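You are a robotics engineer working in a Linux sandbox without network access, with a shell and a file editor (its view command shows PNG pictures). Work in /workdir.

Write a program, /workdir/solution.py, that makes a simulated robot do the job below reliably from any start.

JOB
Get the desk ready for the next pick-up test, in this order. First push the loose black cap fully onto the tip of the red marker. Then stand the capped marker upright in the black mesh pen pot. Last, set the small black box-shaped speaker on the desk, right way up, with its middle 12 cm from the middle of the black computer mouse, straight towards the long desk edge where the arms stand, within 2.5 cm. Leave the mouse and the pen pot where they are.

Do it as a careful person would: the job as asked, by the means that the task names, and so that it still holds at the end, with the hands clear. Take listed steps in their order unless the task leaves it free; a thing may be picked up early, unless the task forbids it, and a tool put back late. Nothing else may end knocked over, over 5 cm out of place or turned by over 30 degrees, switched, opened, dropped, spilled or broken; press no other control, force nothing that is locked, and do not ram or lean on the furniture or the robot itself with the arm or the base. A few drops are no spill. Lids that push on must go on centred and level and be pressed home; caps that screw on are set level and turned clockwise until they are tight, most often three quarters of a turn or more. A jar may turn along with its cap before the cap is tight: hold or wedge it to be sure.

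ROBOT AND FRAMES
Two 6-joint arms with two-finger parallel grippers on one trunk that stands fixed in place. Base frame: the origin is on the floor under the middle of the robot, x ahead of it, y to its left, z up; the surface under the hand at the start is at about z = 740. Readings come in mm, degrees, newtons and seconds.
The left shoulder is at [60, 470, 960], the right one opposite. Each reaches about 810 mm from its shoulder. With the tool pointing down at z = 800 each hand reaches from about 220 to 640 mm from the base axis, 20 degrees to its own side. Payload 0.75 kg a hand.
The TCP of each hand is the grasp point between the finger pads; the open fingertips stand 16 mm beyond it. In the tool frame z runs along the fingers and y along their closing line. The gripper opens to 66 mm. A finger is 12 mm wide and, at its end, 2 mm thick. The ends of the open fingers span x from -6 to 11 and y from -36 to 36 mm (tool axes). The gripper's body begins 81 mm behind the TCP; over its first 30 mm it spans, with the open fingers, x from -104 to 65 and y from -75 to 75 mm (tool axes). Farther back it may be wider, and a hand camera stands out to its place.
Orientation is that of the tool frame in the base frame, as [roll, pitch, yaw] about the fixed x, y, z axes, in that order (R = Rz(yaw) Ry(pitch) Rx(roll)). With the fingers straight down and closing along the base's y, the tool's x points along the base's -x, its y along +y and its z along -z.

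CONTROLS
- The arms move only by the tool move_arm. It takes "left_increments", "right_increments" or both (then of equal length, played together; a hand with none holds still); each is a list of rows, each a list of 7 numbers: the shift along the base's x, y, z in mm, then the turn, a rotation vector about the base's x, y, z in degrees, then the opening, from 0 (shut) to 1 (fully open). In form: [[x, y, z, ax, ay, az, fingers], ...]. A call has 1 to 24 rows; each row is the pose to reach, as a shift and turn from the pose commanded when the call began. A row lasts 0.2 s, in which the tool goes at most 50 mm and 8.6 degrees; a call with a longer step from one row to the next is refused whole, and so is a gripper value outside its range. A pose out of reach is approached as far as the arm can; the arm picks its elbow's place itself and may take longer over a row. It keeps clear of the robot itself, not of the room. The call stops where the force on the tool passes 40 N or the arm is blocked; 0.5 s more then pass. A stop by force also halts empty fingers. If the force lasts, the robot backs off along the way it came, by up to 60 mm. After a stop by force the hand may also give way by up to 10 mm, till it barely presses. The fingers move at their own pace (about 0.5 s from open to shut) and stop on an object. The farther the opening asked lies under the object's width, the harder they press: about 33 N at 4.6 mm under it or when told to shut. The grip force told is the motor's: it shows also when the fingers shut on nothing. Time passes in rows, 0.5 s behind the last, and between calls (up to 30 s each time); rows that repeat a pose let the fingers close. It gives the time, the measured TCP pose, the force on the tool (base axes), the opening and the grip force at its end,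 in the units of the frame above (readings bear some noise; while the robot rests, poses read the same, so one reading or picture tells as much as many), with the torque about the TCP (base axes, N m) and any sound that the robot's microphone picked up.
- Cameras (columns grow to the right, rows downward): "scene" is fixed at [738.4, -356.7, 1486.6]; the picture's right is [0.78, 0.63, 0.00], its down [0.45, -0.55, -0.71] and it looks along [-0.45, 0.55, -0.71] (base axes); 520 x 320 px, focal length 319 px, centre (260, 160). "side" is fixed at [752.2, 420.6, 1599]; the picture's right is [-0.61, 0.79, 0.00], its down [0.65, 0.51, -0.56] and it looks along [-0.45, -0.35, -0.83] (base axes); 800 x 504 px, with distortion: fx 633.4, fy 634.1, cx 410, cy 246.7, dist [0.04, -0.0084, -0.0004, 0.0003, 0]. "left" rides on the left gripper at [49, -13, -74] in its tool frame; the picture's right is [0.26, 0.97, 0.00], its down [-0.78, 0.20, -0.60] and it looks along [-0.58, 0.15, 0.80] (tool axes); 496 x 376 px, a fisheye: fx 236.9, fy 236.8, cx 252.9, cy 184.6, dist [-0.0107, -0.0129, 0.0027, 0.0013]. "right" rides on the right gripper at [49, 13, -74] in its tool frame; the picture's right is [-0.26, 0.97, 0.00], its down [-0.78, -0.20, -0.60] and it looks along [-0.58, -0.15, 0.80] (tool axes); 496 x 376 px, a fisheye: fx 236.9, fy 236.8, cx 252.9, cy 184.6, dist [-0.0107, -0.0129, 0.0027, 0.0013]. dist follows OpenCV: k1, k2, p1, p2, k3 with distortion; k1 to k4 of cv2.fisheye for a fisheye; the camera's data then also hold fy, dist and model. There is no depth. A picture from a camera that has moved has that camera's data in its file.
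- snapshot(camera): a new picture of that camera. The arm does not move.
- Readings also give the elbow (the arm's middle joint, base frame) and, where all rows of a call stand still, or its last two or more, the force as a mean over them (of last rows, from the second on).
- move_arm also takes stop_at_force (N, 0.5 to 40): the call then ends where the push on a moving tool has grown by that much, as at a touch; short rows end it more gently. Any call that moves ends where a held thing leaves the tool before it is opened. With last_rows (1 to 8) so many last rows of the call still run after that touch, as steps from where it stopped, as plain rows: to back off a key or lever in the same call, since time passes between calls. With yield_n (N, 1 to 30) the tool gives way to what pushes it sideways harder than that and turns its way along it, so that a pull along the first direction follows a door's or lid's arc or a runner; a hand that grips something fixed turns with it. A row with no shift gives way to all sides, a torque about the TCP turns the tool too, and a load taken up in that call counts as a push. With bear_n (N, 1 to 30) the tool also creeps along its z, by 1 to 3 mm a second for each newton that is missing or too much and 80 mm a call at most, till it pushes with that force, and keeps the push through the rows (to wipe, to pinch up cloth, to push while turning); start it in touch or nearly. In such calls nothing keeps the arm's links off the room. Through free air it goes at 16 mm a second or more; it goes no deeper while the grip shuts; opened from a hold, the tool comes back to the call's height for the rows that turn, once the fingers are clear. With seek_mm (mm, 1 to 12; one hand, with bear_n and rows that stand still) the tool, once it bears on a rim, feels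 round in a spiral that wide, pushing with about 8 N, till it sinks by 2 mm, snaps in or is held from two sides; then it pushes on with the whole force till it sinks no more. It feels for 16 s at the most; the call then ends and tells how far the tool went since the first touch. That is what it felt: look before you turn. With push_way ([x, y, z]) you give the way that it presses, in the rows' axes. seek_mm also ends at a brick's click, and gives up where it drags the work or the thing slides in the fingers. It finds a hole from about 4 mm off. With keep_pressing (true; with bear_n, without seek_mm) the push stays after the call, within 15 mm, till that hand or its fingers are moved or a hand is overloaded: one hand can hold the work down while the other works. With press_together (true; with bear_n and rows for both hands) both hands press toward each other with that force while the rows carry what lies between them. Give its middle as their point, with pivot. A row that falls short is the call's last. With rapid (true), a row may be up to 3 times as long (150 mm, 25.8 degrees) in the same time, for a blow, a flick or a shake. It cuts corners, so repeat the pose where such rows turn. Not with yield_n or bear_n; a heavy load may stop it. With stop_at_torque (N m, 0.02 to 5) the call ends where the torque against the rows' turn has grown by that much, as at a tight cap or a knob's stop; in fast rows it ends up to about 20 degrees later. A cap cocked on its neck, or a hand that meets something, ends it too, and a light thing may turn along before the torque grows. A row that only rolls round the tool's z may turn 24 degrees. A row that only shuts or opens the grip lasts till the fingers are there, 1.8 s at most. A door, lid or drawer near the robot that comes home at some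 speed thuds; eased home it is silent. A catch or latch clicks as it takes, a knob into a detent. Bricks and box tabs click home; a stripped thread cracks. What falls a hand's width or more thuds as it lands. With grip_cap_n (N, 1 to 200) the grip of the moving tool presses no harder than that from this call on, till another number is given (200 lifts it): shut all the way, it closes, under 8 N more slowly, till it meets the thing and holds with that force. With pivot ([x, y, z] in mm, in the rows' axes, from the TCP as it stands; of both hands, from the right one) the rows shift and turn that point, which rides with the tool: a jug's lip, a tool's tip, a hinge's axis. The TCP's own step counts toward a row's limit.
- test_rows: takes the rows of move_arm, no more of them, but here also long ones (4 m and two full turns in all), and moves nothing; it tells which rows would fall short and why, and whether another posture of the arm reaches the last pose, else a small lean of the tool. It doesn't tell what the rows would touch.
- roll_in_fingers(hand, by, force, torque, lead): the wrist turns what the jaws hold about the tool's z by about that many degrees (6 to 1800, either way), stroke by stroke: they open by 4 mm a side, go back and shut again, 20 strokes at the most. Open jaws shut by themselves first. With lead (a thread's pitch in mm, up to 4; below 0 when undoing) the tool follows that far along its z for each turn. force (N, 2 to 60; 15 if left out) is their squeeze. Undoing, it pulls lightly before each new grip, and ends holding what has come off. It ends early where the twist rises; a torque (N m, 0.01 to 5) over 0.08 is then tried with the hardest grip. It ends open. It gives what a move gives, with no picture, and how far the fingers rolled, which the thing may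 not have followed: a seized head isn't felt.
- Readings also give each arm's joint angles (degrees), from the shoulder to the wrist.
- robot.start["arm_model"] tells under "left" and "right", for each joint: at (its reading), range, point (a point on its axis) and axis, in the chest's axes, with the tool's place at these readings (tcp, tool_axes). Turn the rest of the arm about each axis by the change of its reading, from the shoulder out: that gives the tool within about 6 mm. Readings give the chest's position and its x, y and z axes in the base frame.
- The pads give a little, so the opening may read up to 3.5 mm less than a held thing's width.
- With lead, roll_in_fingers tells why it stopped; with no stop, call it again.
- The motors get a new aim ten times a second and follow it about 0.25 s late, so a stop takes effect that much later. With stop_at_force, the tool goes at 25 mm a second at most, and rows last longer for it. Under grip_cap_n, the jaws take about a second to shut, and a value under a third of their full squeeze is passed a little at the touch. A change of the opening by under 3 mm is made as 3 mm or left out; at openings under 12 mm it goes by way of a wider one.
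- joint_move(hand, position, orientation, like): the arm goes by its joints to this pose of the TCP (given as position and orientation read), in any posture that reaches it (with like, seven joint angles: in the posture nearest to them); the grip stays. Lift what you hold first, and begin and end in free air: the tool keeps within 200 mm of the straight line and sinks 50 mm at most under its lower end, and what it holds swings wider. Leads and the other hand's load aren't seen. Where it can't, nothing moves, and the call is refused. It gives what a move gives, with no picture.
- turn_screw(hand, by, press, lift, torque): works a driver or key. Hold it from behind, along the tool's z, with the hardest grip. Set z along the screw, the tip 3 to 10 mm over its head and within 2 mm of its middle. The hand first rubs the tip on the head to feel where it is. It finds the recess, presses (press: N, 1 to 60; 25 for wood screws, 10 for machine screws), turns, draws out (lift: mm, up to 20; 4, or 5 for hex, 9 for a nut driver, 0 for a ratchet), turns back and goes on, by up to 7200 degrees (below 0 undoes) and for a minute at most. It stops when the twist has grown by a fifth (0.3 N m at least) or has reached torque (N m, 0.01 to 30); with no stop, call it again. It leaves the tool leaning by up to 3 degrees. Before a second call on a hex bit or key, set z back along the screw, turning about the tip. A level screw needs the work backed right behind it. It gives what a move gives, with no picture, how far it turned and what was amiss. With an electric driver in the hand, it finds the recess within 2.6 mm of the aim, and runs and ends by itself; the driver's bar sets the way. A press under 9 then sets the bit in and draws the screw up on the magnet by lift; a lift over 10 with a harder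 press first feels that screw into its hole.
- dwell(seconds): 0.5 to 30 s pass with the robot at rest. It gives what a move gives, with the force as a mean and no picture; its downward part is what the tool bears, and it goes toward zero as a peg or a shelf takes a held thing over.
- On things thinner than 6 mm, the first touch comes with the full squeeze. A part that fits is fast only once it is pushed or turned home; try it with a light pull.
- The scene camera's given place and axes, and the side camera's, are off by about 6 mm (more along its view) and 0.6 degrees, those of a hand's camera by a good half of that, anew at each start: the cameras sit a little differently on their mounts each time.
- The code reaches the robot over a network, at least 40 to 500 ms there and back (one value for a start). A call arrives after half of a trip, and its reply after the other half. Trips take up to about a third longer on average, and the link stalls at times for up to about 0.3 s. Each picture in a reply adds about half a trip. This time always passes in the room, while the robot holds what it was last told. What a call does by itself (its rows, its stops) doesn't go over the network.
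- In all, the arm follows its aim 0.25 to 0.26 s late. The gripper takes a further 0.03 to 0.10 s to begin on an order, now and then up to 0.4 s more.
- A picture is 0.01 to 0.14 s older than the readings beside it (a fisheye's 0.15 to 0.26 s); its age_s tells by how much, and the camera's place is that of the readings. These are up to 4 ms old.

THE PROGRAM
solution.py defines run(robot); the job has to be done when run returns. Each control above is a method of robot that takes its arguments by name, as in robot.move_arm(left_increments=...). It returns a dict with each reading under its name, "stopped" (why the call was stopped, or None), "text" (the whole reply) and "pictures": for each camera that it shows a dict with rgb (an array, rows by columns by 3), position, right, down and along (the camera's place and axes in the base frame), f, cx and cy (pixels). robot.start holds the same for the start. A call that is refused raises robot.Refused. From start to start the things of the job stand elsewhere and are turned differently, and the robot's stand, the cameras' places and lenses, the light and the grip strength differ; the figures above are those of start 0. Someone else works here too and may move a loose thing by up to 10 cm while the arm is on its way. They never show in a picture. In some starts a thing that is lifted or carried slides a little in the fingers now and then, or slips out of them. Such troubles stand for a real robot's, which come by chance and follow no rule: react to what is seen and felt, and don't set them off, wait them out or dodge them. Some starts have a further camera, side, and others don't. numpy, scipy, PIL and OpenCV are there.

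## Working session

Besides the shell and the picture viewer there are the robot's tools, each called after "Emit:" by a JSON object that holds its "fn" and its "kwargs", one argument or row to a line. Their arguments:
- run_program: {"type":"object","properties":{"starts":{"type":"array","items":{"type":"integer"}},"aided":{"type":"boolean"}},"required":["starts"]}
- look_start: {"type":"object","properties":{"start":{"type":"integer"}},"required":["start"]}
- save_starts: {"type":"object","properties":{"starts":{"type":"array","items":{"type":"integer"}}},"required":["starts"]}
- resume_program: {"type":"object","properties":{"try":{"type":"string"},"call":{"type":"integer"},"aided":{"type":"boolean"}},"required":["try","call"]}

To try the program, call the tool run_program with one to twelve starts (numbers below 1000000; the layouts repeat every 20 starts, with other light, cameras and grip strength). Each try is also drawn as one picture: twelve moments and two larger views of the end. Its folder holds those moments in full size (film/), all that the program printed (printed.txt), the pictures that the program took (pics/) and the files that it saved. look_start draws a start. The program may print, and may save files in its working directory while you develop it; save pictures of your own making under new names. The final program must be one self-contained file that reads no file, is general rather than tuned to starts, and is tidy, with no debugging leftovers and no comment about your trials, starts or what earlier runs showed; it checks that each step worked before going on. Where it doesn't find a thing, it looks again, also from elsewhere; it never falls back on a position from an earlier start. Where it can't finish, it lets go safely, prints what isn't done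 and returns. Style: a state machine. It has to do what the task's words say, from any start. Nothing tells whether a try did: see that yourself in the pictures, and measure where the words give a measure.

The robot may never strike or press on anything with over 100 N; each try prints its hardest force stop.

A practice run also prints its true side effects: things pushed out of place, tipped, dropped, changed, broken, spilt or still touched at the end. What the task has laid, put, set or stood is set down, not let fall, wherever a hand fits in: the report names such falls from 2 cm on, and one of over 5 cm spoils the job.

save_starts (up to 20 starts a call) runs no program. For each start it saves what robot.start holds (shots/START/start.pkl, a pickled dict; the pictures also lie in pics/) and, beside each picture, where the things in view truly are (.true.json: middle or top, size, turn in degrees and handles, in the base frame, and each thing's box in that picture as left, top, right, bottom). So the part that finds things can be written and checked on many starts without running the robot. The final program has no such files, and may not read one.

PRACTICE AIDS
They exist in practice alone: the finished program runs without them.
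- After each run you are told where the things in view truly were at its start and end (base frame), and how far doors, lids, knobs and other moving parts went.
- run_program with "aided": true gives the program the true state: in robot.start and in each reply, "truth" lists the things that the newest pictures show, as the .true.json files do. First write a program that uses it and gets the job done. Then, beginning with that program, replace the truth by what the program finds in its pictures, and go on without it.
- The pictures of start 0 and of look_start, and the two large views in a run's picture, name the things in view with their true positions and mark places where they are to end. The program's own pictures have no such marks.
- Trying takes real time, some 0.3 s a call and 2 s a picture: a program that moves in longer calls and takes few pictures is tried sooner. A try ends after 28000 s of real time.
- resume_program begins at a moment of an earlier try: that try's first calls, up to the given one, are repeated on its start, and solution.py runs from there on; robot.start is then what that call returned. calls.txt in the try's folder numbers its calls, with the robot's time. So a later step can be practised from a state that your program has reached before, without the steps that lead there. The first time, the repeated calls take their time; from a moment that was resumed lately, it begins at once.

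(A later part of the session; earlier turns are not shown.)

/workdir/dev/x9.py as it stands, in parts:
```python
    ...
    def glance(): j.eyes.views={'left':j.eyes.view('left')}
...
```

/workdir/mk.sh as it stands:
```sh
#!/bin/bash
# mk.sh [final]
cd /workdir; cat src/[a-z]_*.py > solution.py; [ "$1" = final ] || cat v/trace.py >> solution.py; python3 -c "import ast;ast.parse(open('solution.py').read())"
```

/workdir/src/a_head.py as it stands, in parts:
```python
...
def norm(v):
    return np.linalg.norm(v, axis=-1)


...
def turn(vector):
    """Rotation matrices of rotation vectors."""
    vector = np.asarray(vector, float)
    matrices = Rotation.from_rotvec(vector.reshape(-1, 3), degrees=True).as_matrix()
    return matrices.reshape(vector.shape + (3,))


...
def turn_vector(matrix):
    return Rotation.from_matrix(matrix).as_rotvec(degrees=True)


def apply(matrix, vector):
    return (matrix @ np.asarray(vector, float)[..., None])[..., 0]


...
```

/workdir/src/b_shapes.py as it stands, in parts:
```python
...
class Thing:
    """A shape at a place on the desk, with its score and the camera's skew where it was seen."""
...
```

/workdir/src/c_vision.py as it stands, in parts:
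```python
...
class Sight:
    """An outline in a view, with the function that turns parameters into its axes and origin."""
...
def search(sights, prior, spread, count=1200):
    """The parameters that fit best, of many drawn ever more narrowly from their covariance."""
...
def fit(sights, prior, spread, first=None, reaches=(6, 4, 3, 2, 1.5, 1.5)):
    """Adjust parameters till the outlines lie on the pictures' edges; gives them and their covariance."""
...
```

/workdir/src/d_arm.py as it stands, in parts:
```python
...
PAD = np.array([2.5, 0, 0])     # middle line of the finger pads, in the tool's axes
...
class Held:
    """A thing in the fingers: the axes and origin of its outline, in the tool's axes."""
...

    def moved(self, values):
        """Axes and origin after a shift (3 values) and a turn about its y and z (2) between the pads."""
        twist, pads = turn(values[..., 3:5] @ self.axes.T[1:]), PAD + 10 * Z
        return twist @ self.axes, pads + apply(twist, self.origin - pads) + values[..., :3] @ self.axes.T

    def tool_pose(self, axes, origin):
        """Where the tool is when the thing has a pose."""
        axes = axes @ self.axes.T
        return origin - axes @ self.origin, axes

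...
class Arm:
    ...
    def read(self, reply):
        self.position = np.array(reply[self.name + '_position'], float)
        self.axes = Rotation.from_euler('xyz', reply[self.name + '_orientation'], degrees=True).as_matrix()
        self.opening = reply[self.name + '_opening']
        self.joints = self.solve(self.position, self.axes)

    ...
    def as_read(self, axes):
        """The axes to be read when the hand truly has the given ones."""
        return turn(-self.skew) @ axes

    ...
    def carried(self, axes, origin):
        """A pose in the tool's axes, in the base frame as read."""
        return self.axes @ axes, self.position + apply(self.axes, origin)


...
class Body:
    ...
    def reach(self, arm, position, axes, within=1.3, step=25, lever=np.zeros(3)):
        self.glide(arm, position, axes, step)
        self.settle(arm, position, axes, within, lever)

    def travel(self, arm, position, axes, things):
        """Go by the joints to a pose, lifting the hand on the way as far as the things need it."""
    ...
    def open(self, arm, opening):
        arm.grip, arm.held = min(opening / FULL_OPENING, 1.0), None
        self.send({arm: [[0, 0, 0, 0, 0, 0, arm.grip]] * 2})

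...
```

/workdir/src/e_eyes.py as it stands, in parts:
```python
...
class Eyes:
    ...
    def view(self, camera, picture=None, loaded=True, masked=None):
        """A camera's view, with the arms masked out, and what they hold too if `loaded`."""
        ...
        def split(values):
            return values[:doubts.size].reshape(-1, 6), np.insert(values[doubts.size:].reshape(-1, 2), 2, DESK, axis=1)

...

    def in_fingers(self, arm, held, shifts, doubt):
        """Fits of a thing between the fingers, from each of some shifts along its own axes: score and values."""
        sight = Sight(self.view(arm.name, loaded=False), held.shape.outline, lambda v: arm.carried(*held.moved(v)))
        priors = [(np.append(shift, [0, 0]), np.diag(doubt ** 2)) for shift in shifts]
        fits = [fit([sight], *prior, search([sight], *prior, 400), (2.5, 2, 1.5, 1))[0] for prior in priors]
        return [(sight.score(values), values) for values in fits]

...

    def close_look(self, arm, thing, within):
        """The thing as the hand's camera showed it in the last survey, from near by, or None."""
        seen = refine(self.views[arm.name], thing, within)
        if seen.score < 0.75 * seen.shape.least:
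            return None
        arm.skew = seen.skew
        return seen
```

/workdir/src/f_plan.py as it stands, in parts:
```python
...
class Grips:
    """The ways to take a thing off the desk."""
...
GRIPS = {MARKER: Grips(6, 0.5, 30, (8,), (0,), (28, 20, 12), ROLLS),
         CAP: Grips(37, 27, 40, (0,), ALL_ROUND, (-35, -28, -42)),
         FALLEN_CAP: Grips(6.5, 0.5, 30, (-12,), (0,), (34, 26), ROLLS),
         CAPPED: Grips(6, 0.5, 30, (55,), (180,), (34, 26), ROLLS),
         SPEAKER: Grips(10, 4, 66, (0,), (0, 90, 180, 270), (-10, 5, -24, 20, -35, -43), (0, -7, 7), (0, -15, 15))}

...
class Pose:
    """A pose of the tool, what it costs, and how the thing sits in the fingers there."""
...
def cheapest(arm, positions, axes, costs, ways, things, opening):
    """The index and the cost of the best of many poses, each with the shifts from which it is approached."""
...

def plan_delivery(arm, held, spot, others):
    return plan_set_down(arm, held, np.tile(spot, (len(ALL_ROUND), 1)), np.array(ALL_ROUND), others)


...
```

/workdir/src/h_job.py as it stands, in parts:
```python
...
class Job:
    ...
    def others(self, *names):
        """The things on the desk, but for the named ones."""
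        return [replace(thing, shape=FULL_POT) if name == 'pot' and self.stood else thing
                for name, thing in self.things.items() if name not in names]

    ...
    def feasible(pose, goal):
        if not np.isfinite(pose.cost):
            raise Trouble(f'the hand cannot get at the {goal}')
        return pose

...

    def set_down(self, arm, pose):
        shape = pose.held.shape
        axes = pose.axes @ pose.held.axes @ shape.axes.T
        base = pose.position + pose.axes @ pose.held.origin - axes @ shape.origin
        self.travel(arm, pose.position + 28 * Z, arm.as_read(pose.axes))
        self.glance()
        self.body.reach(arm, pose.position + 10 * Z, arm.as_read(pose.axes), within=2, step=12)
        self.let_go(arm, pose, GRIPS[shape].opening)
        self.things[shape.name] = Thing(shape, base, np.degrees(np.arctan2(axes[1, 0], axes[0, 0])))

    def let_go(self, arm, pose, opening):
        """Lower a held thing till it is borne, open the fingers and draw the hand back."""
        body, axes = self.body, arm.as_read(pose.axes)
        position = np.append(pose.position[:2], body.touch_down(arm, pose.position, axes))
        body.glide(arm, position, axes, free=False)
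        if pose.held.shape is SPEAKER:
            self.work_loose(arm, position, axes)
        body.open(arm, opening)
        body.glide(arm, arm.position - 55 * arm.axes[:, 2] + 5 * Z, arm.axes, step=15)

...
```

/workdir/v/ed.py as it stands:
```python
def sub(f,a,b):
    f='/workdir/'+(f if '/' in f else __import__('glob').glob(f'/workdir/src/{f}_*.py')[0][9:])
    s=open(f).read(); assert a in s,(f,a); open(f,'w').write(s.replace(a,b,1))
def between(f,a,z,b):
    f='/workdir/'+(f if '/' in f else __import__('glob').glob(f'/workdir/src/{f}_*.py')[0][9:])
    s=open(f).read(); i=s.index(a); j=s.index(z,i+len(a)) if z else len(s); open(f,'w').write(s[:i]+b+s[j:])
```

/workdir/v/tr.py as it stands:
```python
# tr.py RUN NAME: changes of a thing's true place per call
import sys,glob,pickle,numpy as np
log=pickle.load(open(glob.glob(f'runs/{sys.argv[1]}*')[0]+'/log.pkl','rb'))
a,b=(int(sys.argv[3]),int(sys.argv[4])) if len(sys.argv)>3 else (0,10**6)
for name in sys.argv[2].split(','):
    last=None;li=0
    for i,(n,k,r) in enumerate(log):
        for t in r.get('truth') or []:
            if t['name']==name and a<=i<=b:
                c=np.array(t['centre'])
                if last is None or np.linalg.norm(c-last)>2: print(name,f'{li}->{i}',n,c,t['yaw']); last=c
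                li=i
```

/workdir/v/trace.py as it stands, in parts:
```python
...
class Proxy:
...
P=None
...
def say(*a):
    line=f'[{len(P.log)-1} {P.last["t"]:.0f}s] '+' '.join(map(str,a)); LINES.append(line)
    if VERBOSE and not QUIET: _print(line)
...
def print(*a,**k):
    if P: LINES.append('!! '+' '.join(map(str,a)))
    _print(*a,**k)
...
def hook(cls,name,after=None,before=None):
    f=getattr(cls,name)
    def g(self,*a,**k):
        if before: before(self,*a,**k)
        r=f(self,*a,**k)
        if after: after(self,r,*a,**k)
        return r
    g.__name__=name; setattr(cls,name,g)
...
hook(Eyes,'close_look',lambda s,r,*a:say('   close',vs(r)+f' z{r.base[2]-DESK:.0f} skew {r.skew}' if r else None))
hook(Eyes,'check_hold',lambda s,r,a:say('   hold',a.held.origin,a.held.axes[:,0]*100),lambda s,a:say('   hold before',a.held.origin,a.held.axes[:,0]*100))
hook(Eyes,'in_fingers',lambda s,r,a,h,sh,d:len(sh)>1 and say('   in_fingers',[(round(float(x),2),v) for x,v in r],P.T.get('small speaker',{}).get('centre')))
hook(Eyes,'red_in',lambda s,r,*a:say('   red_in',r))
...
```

```bash
cd /workdir; cat > v/slide.py <<'E'
import sys,glob,pickle,numpy as np
from scipy.spatial.transform import Rotation as Ro
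np.set_printoptions(precision=1,suppress=True)
for run in sys.argv[2:]:
  for d in sorted(glob.glob(f'runs/{run}*')):
    try: log=pickle.load(open(d+'/log.pkl','rb'))
    except Exception: continue
    T={}; last={}; g={'left':1,'right':1}
    for i,(n,k,r) in enumerate(log):
        for t in r.get('truth') or []: T[t['name']]=(t,i)
        if n!='move_arm': continue
        for h in g:
            if h+'_increments' in k: g[h]=k[h+'_increments'][-1][6]
            p=np.array(r[h+'_position']); R=Ro.from_euler('xyz',r[h+'_orientation'],degrees=True).as_matrix()
            for name in sys.argv[1].split(','):
                if name not in T or T[name][1]!=i: continue
                S=T[name][0]; rel=(np.array(S['centre'])-p)@R
                if g[h]==0 and r[h+'_opening']>5 and np.linalg.norm(rel)<45:
                    o=last.get((h,name))
                    if o and o[0]>=i-8 and np.linalg.norm(rel-o[1])>4.5 and S['centre'][2]>756: print(d[5:],i,h[0],name[-7:],o[1],'->',rel,'world',R@(rel-o[1]),'tilt',o[2],S['tilt'],'w',o[3],r[h+'_opening'],'z',S['centre'][2])
                    last[h,name]=(i,rel,S['tilt'],r[h+'_opening'])
                else: last.pop((h,name),0)
E
python3 v/slide.py 'small speaker' 026 021 024 018 017 | cut -c1-150| head -30
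```

```text
026_start27 69 l speaker [ 5.6 -3.1  9.5] -> [4.2 3.9 8. ] world [3.1 6.  2.6] tilt 1 24 w 33.1 33.1 z 814.0
026_start27 70 l speaker [4.2 3.9 8. ] -> [-0.5 -1.3  8. ] world [ 5.8 -2.5  3.1] tilt 24 5 w 33.1 33.1 z 780.0
026_start27 126 l speaker [1.7 1.7 8.3] -> [7.2 2.4 8.7] world [-3.7  3.9 -1.4] tilt 1 4 w 31.6 31.6 z 778.0
026_start27 156 l speaker [ 9.2  3.3 13.5] -> [ 4.5  1.  12.3] world [4.9 1.1 2. ] tilt 1 4 w 33.6 33.6 z 777.0
026_start27 182 l speaker [-3.3 -2.2 10.4] -> [ 6.5  2.1 12.7] world [-2.7  9.4 -4.8] tilt 0 28 w 33.6 33.6 z 814.0
026_start27 183 l speaker [ 6.5  2.1 12.7] -> [ 4.4 -3.  14.1] world [-5.5 -1.5  0.3] tilt 28 6 w 33.6 33.6 z 774.0
026_start27 208 l speaker [ 3.3 -4.  13.1] -> [ 1.6  4.  11.4] world [3.2 7.3 2.4] tilt 1 26 w 33.6 33.6 z 812.0
026_start27 209 l speaker [ 1.6  4.  11.4] -> [-3.5 -2.5 11.8] world [ 7.4 -2.2  3. ] tilt 26 4 w 33.6 33.6 z 782.0
026_start27 240 l speaker [ 0.6  1.2 11.3] -> [ 4.6  3.5 12. ] world [-3.3  2.8 -1.4] tilt 1 1 w 32.5 32.5 z 768.0
026_start27 348 l speaker [1.  1.9 7.1] -> [ 7.9 -0.3  8.4] world [-1.   6.6 -2.9] tilt 2 6 w 33.1 33.1 z 813.0
026_start27 404 l speaker [ 0.   2.4 15.4] -> [-4.6 -2.3 12.4] world [ 5.  -1.4  5.1] tilt 1 3 w 33.6 33.6 z 777.0
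026_start27 435 l speaker [-4.2 -1.9 13.8] -> [ 4.8  2.2 14.7] world [-2.3  9.2 -2.8] tilt 0 31 w 33.6 33.9 z 817.0
026_start27 436 l speaker [ 4.8  2.2 14.7] -> [ 3.  -2.8 16.4] world [-5.5 -0.5 -0.2] tilt 31 4 w 33.9 33.9 z 778.0
026_start27 496 l speaker [ 7.5 -1.  12.4] -> [ 0.8  1.1 13.3] world [5.2 4.9 0.2] tilt 1 5 w 33.1 33.1 z 807.0
026_start27 554 l speaker [-4.2 -2.4 13.7] -> [ 5.   3.1 14.9] world [-2.1 10.1 -3.1] tilt 0 33 w 33.9 33.9 z 813.0
026_start27 555 l speaker [ 5.   3.1 14.9] -> [ 2.9 -2.8 16.5] world [-6.4 -0.4  0. ] tilt 33 4 w 33.9 33.9 z 781.0
026_start27 581 l speaker [ 9.7 -0.5  9.2] -> [5.7 2.7 9. ] world [4.4 2.5 0.8] tilt 0 1 w 31.9 31.9 z 770.0
026_start27 605 l speaker [ 3.6  2.8 11.6] -> [ 8.1 -0.4 12.2] world [-2.4  4.8 -1.2] tilt 1 6 w 32.2 32.2 z 777.0
026_start27 632 l speaker [ 7.  -3.7  9.6] -> [4.9 4.1 7.7] world [3.  7.2 2.9] tilt 1 24 w 33.1 33.1 z 814.0
026_start27 633 l speaker [4.9 4.1 7.7] -> [-0.2 -2.8  7.7] world [ 7.5 -2.6  3.4] tilt 24 6 w 33.1 33.1 z 778.0
026_start27 662 l speaker [-6.4 -0.9 13.6] -> [ 3.5  0.5 15.4] world [-5.2  7.5 -4.5] tilt 1 25 w 33.6 33.6 z 819.0
026_start27 663 l speaker [ 3.5  0.5 15.4] -> [ 0.6 -3.7 16.8] world [-4.3 -3.1  0.8] tilt 25 6 w 33.6 33.6 z 784.0
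026_start27 693 l speaker [ 8.7 -0.3  7.6] -> [ 1.4 -0.6  6.8] world [4.9 5.1 2.1] tilt 1 4 w 33.1 33.1 z 812.0
026_start27 720 l speaker [ 7.3 -1.7  9.4] -> [ 1.1  2.3 10.1] world [5.4 5.  0.5] tilt 1 5 w 31.6 31.6 z 798.0
026_start27 747 l speaker [-0.3  1.1 12.1] -> [ 8.4  0.7 12.3] world [-4.1  7.2 -2.6] tilt 0 21 w 33.6 33.6 z 813.0
026_start27 748 l speaker [ 8.4  0.7 12.3] -> [ 6.8 -3.8 13.1] world [-4.7 -0.8  0.4] tilt 21 5 w 33.6 33.6 z 776.0
026_start27 827 l speaker [3.4 2.9 8.6] -> [-2.1  0.4  7.9] world [5.3 2.5 1.8] tilt 2 5 w 33.1 33.1 z 782.0
026_start27 885 l speaker [-5.7 -1.3 12.9] -> [ 4.1  1.2 14.3] world [-4.   8.6 -3.8] tilt 1 27 w 33.6 33.6 z 815.0
026_start27 886 l speaker [ 4.1  1.2 14.3] -> [ 2.6 -3.8 15.6] world [-5.3 -1.1  0.1] tilt 27 6 w 33.6 33.6 z 777.0
026_start27 1032 l speaker [11.2  0.4  8.2] -> [7.4 3.2 8.9] world [4.5 1.4 0.1] tilt 1 3 w 31.6 31.6 z 773.0Exception ignored on flushing sys.stdout:
BrokenPipeError: [Errno 32] Broken pipe
```

```bash
cd /workdir; python3 - <<'E'
import pickle,numpy as np
from scipy.spatial.transform import Rotation as Ro
np.set_printoptions(precision=1,suppress=True)
log=pickle.load(open('runs/026_start7/log.pkl','rb')); o=None
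for i,(n,k,r) in enumerate(log):
    if n!='move_arm' or 'left_increments' not in k: continue
    S=[t for t in r['truth'] if 'speaker' in t['name']]
    if not S: continue
    S=S[0]; rows=np.array(k['left_increments']); p=np.array(r['left_position']); R=Ro.from_euler('xyz',r['left_orientation'],degrees=True).as_matrix(); rel=(np.array(S['centre'])-p)@R
    if o and rows[-1,6]==0 and rows[:,2].max()>40 and np.linalg.norm(rows[-1,:3])<25 and (np.linalg.norm(rel-o[0])>3 or abs(S['tilt']-o[1])>4): print(i,o[0],rel,'world',R@(rel-o[0]),'tilt',o[1],S['tilt'],'w',o[2],r['left_opening'],'up',R[2])
    o=rel,S['tilt'],r['left_opening']
E
```

```text
94 [-3.6 -0.8 14. ] [ 0.2 -0.4 19.2] world [-0.8  0.1 -6.5] tilt 0 4 w 33.8 33.8 up [-0.5  0.  -0.9]
121 [3.8 2.4 7.8] [8.5 3.  8.3] world [-3.2  3.4 -1.1] tilt 2 4 w 31.6 31.6 up [-0.1 -0.1 -1. ]
146 [ 6.8  2.9 10. ] [0.7 0.9 9.7] world [5.9 2.3 1.1] tilt 2 7 w 31.9 31.9 up [-0.1  0.  -1. ]
228 [0.7 0.7 9.2] [3.3 2.6 8.9] world [-2.2  2.4 -0.2] tilt 1 2 w 31.7 31.7 up [-0.1 -0.  -1. ]
253 [ 6.6  3.1 11.4] [ 2.8  1.4 10.9] world [4.  0.4 0.9] tilt 1 4 w 32.4 32.4 up [-0.1  0.  -1. ]
282 [-2.3 -1.   9.1] [-0.4  1.6 10.4] world [-1.3  2.3 -2.2] tilt 2 1 w 33.1 33.1 up [-0.5 -0.  -0.8]
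302 [-2.2  1.  15.1] [ 4.4  1.8 23.9] world [ -1.    0.4 -11. ] tilt 0 5 w 33.8 33.8 up [-0.5 -0.  -0.8]
304 [ 6.1  1.6 25.4] [16.9  8.7 34.1] world [ -5.6   6.  -13.3] tilt 8 0 w 33.7 0.0 up [-0.5 -0.  -0.8]
319 [ 6.4  3.1 10.4] [10.3 -0.7 10.5] world [-3.   4.4 -0.5] tilt 1 8 w 32.0 32.0 up [-0.2 -0.1 -1. ]
345 [ 7.1 -0.  10.7] [ 3.9  3.3 10.9] world [4.4 1.3 0.3] tilt 1 3 w 32.2 32.1 up [-0.2 -0.  -1. ]
371 [ 1.9  3.  16.4] [-2.4 -3.3 14.2] world [ 6.1 -2.5  4.4] tilt 2 8 w 33.8 33.8 up [-0.6 -0.  -0.8]
536 [ 6.7 -0.9  9.3] [3.1 3.1 8.9] world [4.2 3.2 1.1] tilt 3 6 w 31.5 31.5 up [-0.2 -0.  -1. ]
563 [ 3.5  3.  11.4] [ 7.8 -0.5 10.8] world [-2.6  4.9 -0. ] tilt 1 5 w 32.1 32.1 up [-0.2 -0.1 -1. ]
680 [ 7.8 -0.4 10.4] [ 2.   2.7 10.5] world [5.1 4.  1.1] tilt 1 6 w 31.9 31.9 up [-0.2 -0.  -1. ]
770 [ 8.5 -0.8  7.3] [6.8 2.2 8.1] world [ 3.3  1.2 -0.5] tilt 0 2 w 33.1 33.1 up [-0.2  0.  -1. ]
794 [ 5.1  2.5 10.6] [-0.9 -0.1  9.5] world [5.7 2.7 2.1] tilt 1 6 w 31.9 31.9 up [-0.2  0.  -1. ]
900 [8.  0.1 8.3] [5.8 2.3 9.6] world [ 3.3  0.1 -0.8] tilt 2 3 w 33.1 31.5 up [-0.2  0.  -1. ]
920 [ 7.5 -5.3  8.1] [21.6 -6.4 18.6] world [ -3.6   4.  -16.8] tilt 1 43 w 33.4 33.1 up [-0.6  0.  -0.8]
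924 [21.9 -7.2 19.1] [22.4 -4.9 17.2] world [2.3 1.6 1.3] tilt 42 40 w 33.1 33.0 up [-0.6  0.  -0.8]
954 [ 5.3 -4.1 14.5] [ 8.4 -4.1 18.2] world [ 0.2  0.5 -4.8] tilt 3 6 w 33.7 33.8 up [-0.6  0.  -0.8]
980 [10.3  0.8  8.9] [7.1 3.2 9.1] world [3.8 1.2 0.6] tilt 2 5 w 31.6 31.6 up [-0.2  0.  -1. ]
1007 [ 1.5  3.4 10.4] [-3.  -0.   9.1] world [5.3 1.  2.1] tilt 2 6 w 31.9 31.9 up [-0.2  0.  -1. ]
1085 [9.  0.4 7.4] [10.2 -0.3 13.7] world [-0.3  0.3 -6.5] tilt 1 8 w 33.1 32.5 up [-0.2  0.1 -1. ]
1166 [ 5.5 -3.4 14.2] [ 8.3 -3.7 18.8] world [-0.3 -0.5 -5.3] tilt 1 4 w 33.7 33.8 up [-0.6  0.  -0.8]
1195 [-0.1  1.2 13.1] [ 6.   0.5 13.9] world [-4.3  3.8 -2.4] tilt 10 15 w 32.5 32.5 up [-0.3 -0.1 -1. ]
```

```bash
cd /workdir; python3 - <<'E'
exec(open('v/ed.py').read())
sub('f',"SPEAKER: Grips(10, 4, 66,","SPEAKER: Grips(10, 1.5, 66,")
between('d',"    def moved(self, values):","    def tool_pose(",'''    def moved(self, values):
        """Axes and origin after a shift (3 values) and a turn (2) between the pads, which close along y."""
        ways = self.axes.T if abs(self.axes[1, 1]) > 0.5 else self.axes.T[[1, 0, 2]]
        twist, pads = turn(values[..., 3:5] @ ways[1:]), PAD + 10 * Z
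        return twist @ self.axes, pads + apply(twist, self.origin - pads) + values[..., :3] @ ways

''')
between('e',"    def in_fingers(self, arm, held, shifts, doubt):","    def close_look(",'''    def in_fingers(self, arm, held, guesses):
        """Score and values of a thing's fit between the fingers, for each guess of its drop and their doubt."""
        sight = Sight(self.view(arm.name, loaded=False), held.shape.outline, lambda v: arm.carried(*held.moved(v)))
        priors = [(np.array([0, 0, -drop, 0, 0]), np.diag(doubt ** 2)) for drop, doubt in guesses]
        fits = [fit([sight], *prior, search([sight], *prior), (2.5, 2, 1.5, 1))[0] for prior in priors]
        return [(sight.score(values), values) for values in fits]

    def check_hold(self, arm):
        """See how a held thing sits in the fingers, where it may have slid."""
        firm, slid = self.in_fingers(arm, arm.held, [(0, Held.DOUBT), (0, Held.DOUBT * [2, 1.5, 3, 4, 2])])
        score, values = slid if slid[0] > firm[0] + 0.08 else firm
        if score > 0.25:
            arm.held = Held(arm.held.shape, *arm.held.moved(values))

    def left_behind(self, arm, held, rise):
        """Whether a thing has stayed on the desk, while the hand that let go of it has risen."""
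        risen, stayed = self.in_fingers(arm, held, [(drop, np.array([4, 4, 1.2, 3, 3])) for drop in (0, rise)])
        return stayed[0] > risen[0]

''')
between('h',"    def set_down(self, arm, pose):","    def let_go(",'''    def set_down(self, arm, pose):
        """Carry a thing to where it would lie in a pose of the tool, however it sits in the fingers by then."""
        shape = pose.held.shape
        axes, origin = pose.axes @ pose.held.axes, pose.position + pose.axes @ pose.held.origin
        self.travel(arm, pose.position + 28 * Z, arm.as_read(pose.axes))
        self.glance()
        self.eyes.check_hold(arm)
        pose = plan_levelling(arm, axes, origin, self.others())
        self.body.reach(arm, pose.position + 10 * Z, arm.as_read(pose.axes), within=2, step=12)
        self.let_go(arm, pose, GRIPS[shape].opening)
        rest = axes @ shape.axes.T
        self.things[shape.name] = Thing(shape, origin - rest @ shape.origin, np.degrees(np.arctan2(rest[1, 0], rest[0, 0])))

''')
sub('f',"def plan_delivery(",'''def plan_levelling(arm, axes, origin, others):
    """The pose that puts a held thing into a pose on the desk, as nearly level as the hand can hold it."""
    held, parts = arm.held, np.linspace(1, 0, 5)
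    tools = turn(parts[:, None] * turn_vector(held.tool_pose(axes, origin)[1] @ arm.axes.T)) @ arm.axes
    positions = origin - tools @ held.origin
    best, cost = cheapest(arm, positions, tools, 40 * (1 - parts), np.zeros((1, 1, 3)), others, arm.opening)
    return Pose(cost, positions[best], tools[best], held)


def plan_delivery(''')
sub('v/trace.py',"lambda s,r,a,h,sh,d:len(sh)>1 and say(","lambda s,r,a,h,g:say(")
sub('v/trace.py',",P.T.get('small speaker',{}).get('centre')))","))")
sub('v/trace.py',"hook(Eyes,'check_hold',lambda s,r,a:say('   hold',a.held.origin,a.held.axes[:,0]*100),lambda s,a:say('   hold before',a.held.origin,a.held.axes[:,0]*100))\n","")
E
./mk.sh
```

```text
(no output)
```

```bash
cd /workdir; python3 - <<'E'
exec(open('v/ed.py').read())
sub('h',"pose = plan_levelling(arm, axes, origin, self.others())","pose = self.feasible(plan_levelling(arm, axes, origin, self.others()), 'desk')")
E
./mk.sh; grep -n "stroke\|look" runs/018_start5/trace.txt | sed -n '1,22p' | cut -c1-150; grep -n -B3 -A3 "no free way" runs/018_start[58]/trace.txt | cut -c1-170
```

```text
26:[81 160s]    look 0.81 0.75 0.62 0.56 off [23.3  8.8 -5. ] t6.7 true d 23 dp [0.4 2.7 3.2] sk [ 0.5 -0.6 -2.  -1.3  1.1  1.6]
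27:[84 163s]    look 0.81 0.76 0.60 0.45 off [22.4  0.3 -0.2] t0.5 true d 21 dp [-1.3  3.1  3.3] sk [ 0.5 -0.8 -1.5 -1.1  1.4  2. ]
28:[88 167s]    look 0.82 0.76 0.61 0.60 off [10.6 -0.3 -1.5] t0.4 true d 10 dp [-1.6  2.6  2.5] sk [ 0.5 -0.6 -1.4 -1.1  1.4  2. ]
29:[92 171s]    look 0.78 0.76 0.54 0.57 off [ 1.8 -0.3 -0.5] t0.6 true d 1 dp [-1.5  2.5  2.5] sk [ 0.5 -0.6 -1.5 -1.1  1.3  2. ]
30:[97 176s]    look 0.74 0.76 0.45 0.53 off [-7.5 -1.   0. ] t0.6 true d -8 dp [-1.6  2.   2. ] sk [ 0.4 -0.5 -1.5 -1.1  1.3  2. ]
31:[98 180s]    stroke -19 [-13.9  -3.2   5.3] [14.4, -6.5, -5.2]
32:[99 183s]    stroke -19 [-14.3  -0.3   1.6] [15.5, -5.9, -5.0]
33:[100 186s]    stroke -19 [-14.1  -0.3   1.7] [15.4, -8.6, -5.0]
34:[101 189s]    stroke -19 [-14.7  -0.5   0.6] [12.3, -5.9, -5.7]
35:[102 192s]    stroke -19 [-14.   -0.1   0.8] [15.8, -9.2, -5.2]
36:[103 194s]    stroke -19 [-14.2   0.3   0.8] [16.1, -8.7, -5.9]
37:[104 197s]    stroke -19 [-14.3   0.5   1.1] [13.6, -5.2, -3.8]
38:[105 199s]    stroke -8 [-8.   1.6  2.4] [-12.7, 7.0, 0.7]
39:[107 199s]    look 0.73 0.75 0.43 0.52 off [-8.1  3.9 -0.2] t0.6 true d -9 dp [-1.6  1.8  2. ] sk [ 0.4 -0.5 -1.5 -1.   1.3  2. ]
40:[108 203s]    stroke -19 [-14.   -2.3   4.3] [13.5, -5.9, -5.5]
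41:[109 206s]    stroke -19 [-14.5  -0.2   1.8] [15.6, -7.9, -5.0]
42:[110 209s]    stroke -19 [-14.4   0.1   1.5] [15.1, -8.3, -4.0]
43:[111 212s]    stroke -19 [-14.3   0.1   1.4] [15.3, -8.8, -4.7]
44:[112 214s]    stroke -19 [-14.2   0.3   2.5] [14.2, -5.7, -4.9]
45:[113 217s]    stroke -19 [-14.7   0.3   0.5] [16.2, -9.2, -3.9]
46:[114 220s]    stroke -19 [-14.6   0.2   0.2] [13.6, -6.9, -5.0]
47:[115 222s]    stroke -8 [-8.6  1.7  2.4] [-12.0, 7.2, 0.2]
runs/018_start5/trace.txt-256-[498 1009s]    hold before [42.4 -1.3 46.2] [82.4 -1.1 56.6]
runs/018_start5/trace.txt-257-[499 1009s]    hold [41.4 -1.3 47.3] [80.8 -1.3 58.9]
runs/018_start5/trace.txt-258-[505 1024s]    seen mou 1.27 e3 | pot 0.96 e2 | spe 0.98 e2
runs/018_start5/trace.txt:259:!! cap_marker: there is no free way for the right hand
runs/018_start5/trace.txt-260-[505 1024s] == recover
runs/018_start5/trace.txt-261-[505 1024s] == survey
runs/018_start5/trace.txt-262-[511 1039s]    seen mou 0.81 e1 | pot 0.73 e4 | spe 0.97 e3
--
runs/018_start8/trace.txt-45-[148 275s]    hold [50.5  0.3 41.2] [87.   0.1 49.3]
runs/018_start8/trace.txt-46-[152 275s]    seen mou 0.94 e2 | pot 0.41 e2 | spe 0.94 e1
runs/018_start8/trace.txt-47-[158 288s]    seen mou 1.18 e4 | pot 0.71 e5 | spe 0.95 e3
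runs/018_start8/trace.txt:48:!! cap_marker: there is no free way for the right hand
runs/018_start8/trace.txt-49-[158 288s] == recover
runs/018_start8/trace.txt-50-[158 288s] == survey
runs/018_start8/trace.txt-51-[164 299s]    seen mou 0.69 e3 | pot 0.91 e5 | spe 0.93 e4
```

Emit:
{"fn": "run_program", "kwargs": {
  "starts": [10,11,12,13,14],
  "aided": true
}}

```text
start 10: the program ran to its end; ended at 2942 s after 1811 calls; force stops 1, the hardest at 40 N; side effects: none; picture: runs/027_start10/film.png
truly, at the start (base frame, mm): red marker middle [413.0, -50.0, 746.0], turned -90.0 degrees; pen pot middle [330.0, 43.0, 789.0], turned -43.0 degrees; small speaker middle [571.0, 5.0, 750.0], turned -35.0 degrees; desk top [595.0, -400.0, 740.0], turned -90.0 degrees; computer mouse middle [429.0, -190.0, 760.0], turned -89.0 degrees; menu mouse button middle [459.0, -202.0, 762.0], turned to -0.0 degrees (shut 0.0, open 2.0); scroll wheel middle [460.0, -189.0, 761.0], turned to -0.0 degrees (shut 0.0, open 360.0); main mouse button middle [455.0, -177.0, 763.0], turned to -0.0 degrees (shut 0.0, open 2.0); red marker cap middle [500.0, -70.0, 765.0], turned -90.0 degrees; small usb plug middle [592.0, -412.0, 772.0], turned -2.0 degrees; mouse mat middle [520.0, 270.0, 742.0], turned -87.0 degrees; round power plug middle [645.0, -434.0, 774.0], turned -2.0 degrees; usb cable middle [665.0, -285.0, 747.0]; board power socket middle [645.0, -450.0, 774.0], slid to 0.0 (shut 0.0, open 0.0); green circuit board middle [626.0, -493.0, 769.0], turned -92.0 degrees; second board lead middle [629.0, -574.0, 812.0]
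truly, at the end (base frame, mm): red marker middle [317.0, 23.0, 807.0], turned -121.0 degrees; pen pot middle [330.0, 43.0, 789.0], turned -43.0 degrees; small speaker middle [293.0, -177.0, 750.0], turned -147.0 degrees; desk top [595.0, -400.0, 740.0], turned -90.0 degrees; computer mouse middle [429.0, -190.0, 760.0], turned -89.0 degrees; menu mouse button middle [459.0, -202.0, 762.0], turned to -0.0 degrees (shut 0.0, open 2.0); scroll wheel middle [460.0, -189.0, 761.0], turned to -0.0 degrees (shut 0.0, open 360.0); main mouse button middle [455.0, -177.0, 763.0], turned to -0.0 degrees (shut 0.0, open 2.0); mouse mat middle [520.0, 270.0, 742.0], turned -87.0 degrees; small usb plug middle [592.0, -412.0, 772.0], turned -2.0 degrees; first signal lead middle [534.0, -620.0, 779.0]; red marker cap middle [312.0, 16.0, 856.0], turned -144.0 degrees; wide tape strip middle [551.0, -576.0, 740.0], turned -90.0 degrees; second signal lead middle [535.0, -653.0, 789.0]; green circuit board middle [626.0, -493.0, 769.0], turned -92.0 degrees; plain tape flag middle [578.0, -602.0, 781.0], turned -107.0 degrees
truly, parts that move: menu mouse button turns from 0 (shut) to 2 (open) degrees: -0 at the start, -0 to -0 on the way, -0 at the end; scroll wheel turns from 0 (shut) to 360 (open) degrees: -0 at the start, -0 to -0 on the way, -0 at the end; main mouse button turns from 0 (shut) to 2 (open) degrees: -0 at the start, -0 to -0 on the way, -0 at the end; board power socket slides from 0 (shut) to 0 (open) mm: 0 at the start, 0 to 0 on the way, 0 at the end; back arrow key slides from 0 (shut) to 2 (open) mm: -0 at the start, -0 to -0 on the way, -0 at the end; down arrow key slides from 0 (shut) to 2 (open) mm: -0 at the start, -0 to -0 on the way, -0 at the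 end; second alt key slides from 0 (shut) to 2 (open) mm: -0 at the start, -0 to -0 on the way, -0 at the end; second ctrl key slides from 0 (shut) to 2 (open) mm: -0 at the start, -0 to -0 on the way, -0 at the end
cap_marker: the cap catches on the marker
cap_marker: the cap does not come into line with the marker
cap_marker: the cap catches on the marker
cap_marker: the cap catches on the marker
fetch_speaker: stopped in row 4 (right hand): the force on the tool passed its limit at 40 N (the readings are from after the stop); the commanded pose is now the measured one
fetch_speaker: too many attempts
Not done: setting the speaker down before the mouse
1812 calls, picks ['marker', 'cap', 'speaker', 'speaker', 'speaker', 'speaker', 'speaker', 'speaker', 'speaker', 'speaker', 'speaker', 'speaker', 'speaker', 'speaker', 'speaker', 'speaker', 'speaker', 'speaker', 'speaker', 'speaker', 'speaker', 'speaker', 'speaker', 'speaker'] pecks 85

start 11: the program ran to its end; ended at 324 s after 210 calls; force stops 0; side effects: none; picture: runs/027_start11/film.png
truly, at the start (base frame, mm): red marker middle [413.0, 0.0, 746.0], turned -90.0 degrees; pen pot middle [310.0, 211.0, 789.0], turned -20.0 degrees; small speaker middle [463.0, 53.0, 750.0], turned -14.0 degrees; desk top [595.0, -350.0, 740.0], turned -90.0 degrees; computer mouse middle [423.0, -187.0, 760.0], turned -89.0 degrees; main mouse button middle [449.0, -174.0, 763.0], turned to -0.0 degrees (shut 0.0, open 2.0); scroll wheel middle [454.0, -186.0, 761.0], turned to -0.0 degrees (shut 0.0, open 360.0); menu mouse button middle [453.0, -199.0, 762.0], turned to -0.0 degrees (shut 0.0, open 2.0); red marker cap middle [500.0, -20.0, 765.0], turned -90.0 degrees; mouse mat middle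 [520.0, 320.0, 742.0], turned -87.0 degrees; small usb plug middle [592.0, -362.0, 772.0], turned -2.0 degrees; usb cable middle [665.0, -235.0, 747.0]
truly, at the end (base frame, mm): red marker middle [305.0, 189.0, 807.0], turned -100.0 degrees; pen pot middle [310.0, 211.0, 789.0], turned -20.0 degrees; small speaker middle [311.0, -182.0, 750.0], turned -170.0 degrees; desk top [595.0, -350.0, 740.0], turned -90.0 degrees; computer mouse middle [423.0, -187.0, 760.0], turned -89.0 degrees; red marker cap middle [304.0, 178.0, 856.0], turned -174.0 degrees; menu mouse button middle [453.0, -199.0, 762.0], turned to -0.0 degrees (shut 0.0, open 2.0); main mouse button middle [449.0, -174.0, 763.0], turned to -0.0 degrees (shut 0.0, open 2.0); scroll wheel middle [454.0, -186.0, 761.0], turned to -0.0 degrees (shut 0.0, open 360.0); mouse mat middle [520.0, 320.0, 742.0], turned -87.0 degrees; small usb plug middle [592.0, -362.0, 772.0], turned -2.0 degrees; round power plug middle [645.0, -384.0, 774.0], turned -2.0 degrees; seventh lead plug middle [626.0, -439.0, 785.0], turned -92.0 degrees; eighth lead plug middle [618.0, -450.0, 785.0], turned -92.0 degrees; usb cable middle [665.0, -235.0, 747.0]; board power socket middle [645.0, -400.0, 774.0], slid to 0.0 (shut 0.0, open 0.0)
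truly, parts that move: main mouse button turns from 0 (shut) to 2 (open) degrees: -0 at the start, -0 to -0 on the way, -0 at the end; scroll wheel turns from 0 (shut) to 360 (open) degrees: -0 at the start, -0 to -0 on the way, -0 at the end; menu mouse button turns from 0 (shut) to 2 (open) degrees: -0 at the start, -0 to -0 on the way, -0 at the end; back arrow key slides from 0 (shut) to 2 (open) mm: -0 at the start, -0 to -0 on the way, -0 at the end; second alt key slides from 0 (shut) to 2 (open) mm: -0 at the start, -0 to -0 on the way, -0 at the end; down arrow key slides from 0 (shut) to 2 (open) mm: -0 at the start, -0 to -0 on the way, -0 at the end; second ctrl key slides from 0 (shut) to 2 (open) mm: -0 at the start, -0 to -0 on the way, -0 at the end; space key slides from 0 (shut) to 2 (open) mm: -0 at the start, -0 to -0 on the way, -0 at the end
The desk is ready.
211 calls, picks ['marker', 'cap', 'speaker'] pecks 3

start 12: the program ran to its end; ended at 578 s after 335 calls; force stops 0; side effects: none; picture: runs/027_start12/film.png
truly, at the start (base frame, mm): red marker middle [413.0, -50.0, 746.0], turned -90.0 degrees; pen pot middle [320.0, 239.0, 789.0], turned 173.0 degrees; small speaker middle [554.0, 105.0, 750.0], turned -147.0 degrees; desk top [595.0, -400.0, 740.0], turned -90.0 degrees; computer mouse middle [604.0, -85.0, 760.0], turned -89.0 degrees; mouse mat middle [520.0, 270.0, 742.0], turned -87.0 degrees; red marker cap middle [500.0, -70.0, 765.0], turned -90.0 degrees; main mouse button middle [630.0, -71.0, 763.0], turned to -0.0 degrees (shut 0.0, open 2.0); menu mouse button middle [634.0, -96.0, 762.0], turned to -0.0 degrees (shut 0.0, open 2.0); scroll wheel middle [635.0, -83.0, 761.0], turned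 to -0.0 degrees (shut 0.0, open 360.0)
truly, at the end (base frame, mm): red marker middle [341.0, 248.0, 807.0], turned 25.0 degrees; pen pot middle [320.0, 239.0, 789.0], turned 173.0 degrees; small speaker middle [484.0, -84.0, 750.0], turned -140.0 degrees; desk top [595.0, -400.0, 740.0], turned -90.0 degrees; computer mouse middle [604.0, -85.0, 760.0], turned -89.0 degrees; red marker cap middle [351.0, 252.0, 856.0], turned 7.0 degrees; mouse mat middle [520.0, 270.0, 742.0], turned -87.0 degrees; small usb plug middle [592.0, -412.0, 772.0], turned -2.0 degrees; board usb socket middle [591.0, -449.0, 772.0], slid to 0.0 (shut 0.0, open 0.0); menu mouse button middle [634.0, -96.0, 762.0], turned to -0.0 degrees (shut 0.0, open 2.0); scroll wheel middle [635.0, -83.0, 761.0], turned to -0.0 degrees (shut 0.0, open 360.0); main mouse button middle [630.0, -71.0, 763.0], turned to -0.0 degrees (shut 0.0, open 2.0); usb cable middle [665.0, -285.0, 747.0]; round power plug middle [645.0, -434.0, 774.0], turned -2.0 degrees
truly, parts that move: main mouse button turns from 0 (shut) to 2 (open) degrees: -0 at the start, -0 to -0 on the way, -0 at the end; menu mouse button turns from 0 (shut) to 2 (open) degrees: -0 at the start, -0 to -0 on the way, -0 at the end; scroll wheel turns from 0 (shut) to 360 (open) degrees: -0 at the start, -0 to -0 on the way, -0 at the end; back arrow key slides from 0 (shut) to 2 (open) mm: -0 at the start, -0 to -0 on the way, -0 at the end; second alt key slides from 0 (shut) to 2 (open) mm: -0 at the start, -0 to -0 on the way, -0 at the end; down arrow key slides from 0 (shut) to 2 (open) mm: -0 at the start, -0 to -0 on the way, -0 at the end; second ctrl key slides from 0 (shut) to 2 (open) mm: -0 at the start, -0 to -0 on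 the way, -0 at the end; space key slides from 0 (shut) to 2 (open) mm: -0 at the start, -0 to -0 on the way, -0 at the end
cap_marker: the hand cameras do not show both the cap and the marker
The desk is ready.
336 calls, picks ['marker', 'cap', 'speaker', 'speaker'] pecks 3

start 13: the program ran to its end; ended at 445 s after 259 calls; force stops 0; side effects: none; picture: runs/027_start13/film.png
truly, at the start (base frame, mm): red marker middle [463.0, 50.0, 746.0], turned -90.0 degrees; pen pot middle [452.0, 180.0, 789.0], turned -35.0 degrees; small speaker middle [674.0, 130.0, 750.0], turned -29.0 degrees; desk top [645.0, -300.0, 740.0], turned -90.0 degrees; computer mouse middle [665.0, -48.0, 760.0], turned -89.0 degrees; red marker cap middle [550.0, 30.0, 765.0], turned -90.0 degrees
truly, at the end (base frame, mm): red marker middle [448.0, 170.0, 807.0], turned -103.0 degrees; pen pot middle [452.0, 180.0, 789.0], turned -35.0 degrees; small speaker middle [543.0, -48.0, 750.0], turned -41.0 degrees; desk top [645.0, -300.0, 740.0], turned -90.0 degrees; computer mouse middle [665.0, -48.0, 760.0], turned -89.0 degrees; red marker cap middle [448.0, 170.0, 857.0], turned -164.0 degrees; mouse mat middle [570.0, 370.0, 742.0], turned -87.0 degrees; small usb plug middle [642.0, -312.0, 772.0], turned -2.0 degrees; first signal lead middle [584.0, -520.0, 779.0]; first lead plug middle [556.0, -526.0, 756.0], turned -70.0 degrees; green circuit board middle [676.0, -393.0, 769.0], turned -92.0 degrees; round power plug middle [695.0, -334.0, 774.0], turned -2.0 degrees; wide tape strip middle [601.0, -476.0, 740.0], turned -90.0 degrees; board power socket middle [695.0, -350.0, 774.0], slid to 0.0 (shut 0.0, open 0.0)
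truly, parts that move: main mouse button turns from 0 (shut) to 2 (open) degrees: -0 at the start, -0 to -0 on the way, -0 at the end; scroll wheel turns from 0 (shut) to 360 (open) degrees: -0 at the start, -0 to -0 on the way, -0 at the end; menu mouse button turns from 0 (shut) to 2 (open) degrees: -0 at the start, -0 to -0 on the way, -0 at the end; back arrow key slides from 0 (shut) to 2 (open) mm: -0 at the start, -0 to -0 on the way, -0 at the end; down arrow key slides from 0 (shut) to 2 (open) mm: -0 at the start, -0 to -0 on the way, -0 at the end; second alt key slides from 0 (shut) to 2 (open) mm: -0 at the start, -0 to -0 on the way, -0 at the end; second ctrl key slides from 0 (shut) to 2 (open) mm: -0 at the start, -0 to -0 on the way, -0 at the end; board power socket slides from 0 (shut) to 0 (open) mm: 0 at the start, 0 to 0 on the way, 0 at the end
cap_marker: there is no free way for the right hand
cap_marker: there is no free way for the right hand
The desk is ready.
260 calls, picks ['marker', 'cap', 'speaker'] pecks 7

start 14: the program ran to its end; ended at 645 s after 322 calls; force stops 0; side effects: none; picture: runs/027_start14/film.png
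truly, at the start (base frame, mm): red marker middle [413.0, -50.0, 746.0], turned -90.0 degrees; pen pot middle [297.0, 88.0, 789.0], turned -51.0 degrees; small speaker middle [490.0, 101.0, 750.0], turned -113.0 degrees; desk top [595.0, -400.0, 740.0], turned -90.0 degrees; computer mouse middle [476.0, -202.0, 760.0], turned -89.0 degrees; main mouse button middle [502.0, -189.0, 763.0], turned to -0.0 degrees (shut 0.0, open 2.0); scroll wheel middle [507.0, -201.0, 761.0], turned to -0.0 degrees (shut 0.0, open 360.0); menu mouse button middle [506.0, -214.0, 762.0], turned to -0.0 degrees (shut 0.0, open 2.0); red marker cap middle [500.0, -70.0, 765.0], turned -90.0 degrees; mouse mat middle [520.0, 270.0, 742.0], turned -87.0 degrees
truly, at the end (base frame, mm): red marker middle [319.0, 94.0, 807.0], turned 9.0 degrees; pen pot middle [297.0, 88.0, 789.0], turned -51.0 degrees; small speaker middle [346.0, -204.0, 750.0], turned 24.0 degrees; desk top [595.0, -400.0, 740.0], turned -90.0 degrees; computer mouse middle [476.0, -202.0, 760.0], turned -89.0 degrees; red marker cap middle [330.0, 95.0, 856.0], turned -35.0 degrees; menu mouse button middle [506.0, -214.0, 762.0], turned to -0.0 degrees (shut 0.0, open 2.0); main mouse button middle [502.0, -189.0, 763.0], turned to -0.0 degrees (shut 0.0, open 2.0); scroll wheel middle [507.0, -201.0, 761.0], turned to -0.0 degrees (shut 0.0, open 360.0); mouse mat middle [520.0, 270.0, 742.0], turned -87.0 degrees; small usb plug middle [592.0, -412.0, 772.0], turned -2.0 degrees; usb cable middle [665.0, -285.0, 747.0]; round power plug middle [645.0, -434.0, 774.0], turned -2.0 degrees; board power socket middle [645.0, -450.0, 774.0], slid to 0.0 (shut 0.0, open 0.0); seventh lead plug middle [626.0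, -488.0, 785.0], turned -92.0 degrees; eighth lead plug middle [619.0, -500.0, 785.0], turned -92.0 degrees
truly, parts that move: main mouse button turns from 0 (shut) to 2 (open) degrees: -0 at the start, -0 to -0 on the way, -0 at the end; scroll wheel turns from 0 (shut) to 360 (open) degrees: -0 at the start, -0 to -0 on the way, -0 at the end; menu mouse button turns from 0 (shut) to 2 (open) degrees: -0 at the start, -0 to -0 on the way, -0 at the end; board usb socket slides from 0 (shut) to 0 (open) mm: 0 at the start, 0 to 0 on the way, 0 at the end; board power socket slides from 0 (shut) to 0 (open) mm: 0 at the start, 0 to 0 on the way, 0 at the end; space key slides from 0 (shut) to 2 (open) mm: -0 at the start, -0 to -0 on the way, -0 at the end; second alt key slides from 0 (shut) to 2 (open) mm: -0 at the start, -0 to -0 on the way, -0 at the end; back arrow key slides from 0 (shut) to 2 (open) mm: -0 at the start, -0 to -0 on the way, -0 at the end
fetch_parts: moved meanwhile: marker
The desk is ready.
323 calls, picks ['marker', 'cap', 'speaker', 'speaker'] pecks 13
```

```bash
cd /workdir; awk '/== stand_marker/{f=1} f' runs/027_start10/trace.txt | grep -v "in_fingers\|red_in" | sed -n '8,62p' | cut -c1-130; python3 v/tr.py 027_start10 'small speaker' | awk '{print $3,$5,$6,$7,$8,$9}' | grep -A0 "750" | sed -n '1,40p' | tr '\n' ';'
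```

```text
[539 960s]    touch -2.4 [4.8, -3.1, 10.1]
[542 964s] == survey
[546 964s]    seen mou 1.40 e13 | pot 0.52 e14 | spe 1.07 e11
[551 974s]    seen mou 0.87 e8 | pot 0.83 e7 | spe 1.60 e6
[556 983s]    seen mou 1.31 e5 | pot 0.70 e5 | spe 2.09 e4 | mar 0.45 e57
[556 983s] == take speaker right 7.7 (-43,) []
[561 993s]    seen mou 1.29 e9 | pot 0.76 e9 | spe 1.58 e8
[566 1003s]    seen pot 0.67 e8 | spe 1.64 e7
[566 1003s]    close spe [567.   6.] h148 s0.81 e[-4.  1.] z-2 skew [ 3.2  0.4 -1.1]
[571 1010s]    seen pot 0.68 e7 | spe 1.60 e6
[571 1010s]    close spe [569.   5.] h149 s0.76 e[-2. -0.] z-3 skew [ 3.1  0.8 -0.9]
[580 1034s]    touch 0.5 [-18.5, -14.1, 11.6]
[582 1038s]    shut right 44.2 20.7
[583 1041s] == place_speaker
[587 1041s]    seen pot 0.67 e13
[594 1062s]    seen mou 1.46 e12 | pot 0.67 e12
[598 1071s]    touch 2.5 [-9.4, -18.6, 18.7]
[604 1079s] == survey
[608 1079s]    seen mou 1.43 e3 | pot 0.66 e3 | spe 1.17 e5
[613 1087s]    seen mou 1.37 e2 | pot 0.55 e2 | spe 1.15 e4
[618 1098s]    seen mou 1.26 e13 | pot 0.59 e12 | spe 1.67 e13 | mar 0.45 e65
[618 1098s] == take speaker right 0.8 (5,) []
[623 1109s]    seen mou 1.33 e11 | pot 0.77 e10 | spe 1.69 e12
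[628 1118s]    seen mou 1.37 e2 | pot 0.75 e2 | spe 1.75 e3
[628 1118s]    close spe [ 299. -179.] h10 s0.86 e[-1. -1.] z0 skew [ 2.8  2.1 -1.6]
[633 1126s]    seen mou 1.31 e1 | pot 0.76 e0 | spe 1.03 e1
[633 1126s]    close spe [ 301. -180.] h10 s0.84 e[ 1. -2.] z0 skew [ 2.9  1.6 -1.7]
[636 1136s]    touch -0.0 [-13.8, -13.8, 19.4]
[638 1140s]    shut right 31.8 21.5
[639 1141s] == place_speaker
[643 1141s]    seen mou 1.38 e13 | pot 0.75 e13
[648 1148s]    seen mou 0.84 e14 | pot 0.75 e14
[651 1156s]    touch -0.4 [-0.9, 0.3, 17.4]
[657 1164s] == survey
[661 1164s]    seen mou 1.36 e1 | pot 0.75 e1 | spe 1.62 e2
[666 1173s]    seen mou 1.28 e1 | pot 0.57 e0 | spe 1.61 e2
[671 1182s]    seen mou 1.27 e13 | pot 0.57 e13 | spe 1.67 e14 | mar 0.45 e66
[671 1182s] == take speaker right 0.8 (5,) []
[676 1192s]    seen mou 1.32 e12 | pot 0.74 e11 | spe 1.69 e12
[681 1201s]    seen mou 1.38 e2 | pot 0.67 e1 | spe 1.62 e3
[681 1201s]    close spe [ 294. -180.] h29 s0.81 e[-2. -2.] z0 skew [ 2.1  2.5 -2.7]
[686 1209s]    seen mou 1.34 e1 | pot 0.68 e2 | spe 1.42 e1
[686 1209s]    close spe [ 296. -182.] h29 s0.80 e[-0. -4.] z0 skew [ 1.9  2.3 -2.9]
[690 1220s]    touch 0.3 [-1.5, -2.3, 19.3]
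[692 1224s]    shut right 34.0 21.0
[693 1226s] == place_speaker
[697 1226s]    seen mou 0.85 e14 | pot 0.69 e13
[702 1232s]    seen mou 0.85 e14 | pot 0.69 e13
[706 1241s]    touch -0.0 [-5.8, -8.7, 16.2]
[712 1249s] == survey
[716 1249s]    seen mou 1.29 e1 | pot 0.73 e1 | spe 1.63 e0
[721 1258s]    seen mou 1.25 e2 | pot 0.57 e1 | spe 1.61 e1
[726 1267s]    seen mou 1.21 e13 | pot 0.57 e13 | spe 1.66 e14 | mar 0.45 e66
[726 1267s] == take speaker right 0.8 (5,) []
[731 1277s]    seen mou 1.26 e11 | pot 0.74 e11 | spe 1.69 e12
0->0 [571. 5. 750.] -35.0 ;581->582 [569. 6. 750.] -34.0 ;--;597->598 [ 299. -177. 750.] -172.0;--;650->651 [ 296. -177. 750.] -152.0;--;705->706 [ 298. -178. 750.] -151.0;745->746 [ 296. -174. 750.] -152.0;--;758->759 [ 294. -179. 750.] -151.0;--;811->812 [ 294. -180. 750.] -150.0;813->814 [ 293. -178. 750.] -149.0;--;866->867 [ 294. -183. 750.] -149.0;--;919->920 [ 296. -178. 750.] -148.0;--;1018->1019 [ 294. -179. 750.] -149.0;--;1031->1032 [ 293. -179. 750.] -147.0;1032->1033 [ 294. -182. 750.] -148.0;--;1088->1089 [ 294. -179. 750.] -147.0;1131->1132 [ 296. -181. 750.] -146.0;--;1144->1145 [ 296. -182. 750.] -147.0;1145->1146 [ 293. -183. 750.] -147.0;1185->1186 [ 292. -181. 750.] -148.0;--;1199->1200 [ 296. -181. 750.] -147.0;1200->1201 [ 294. -183. 750.] -147.0;--;1252->1253 [ 294. -179. 750.] -147.0;--;1310->1311 [ 295. -180. 750.] -147.0;--;1363->1364 [ 296. -180. 750.] -147.0;--;
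```

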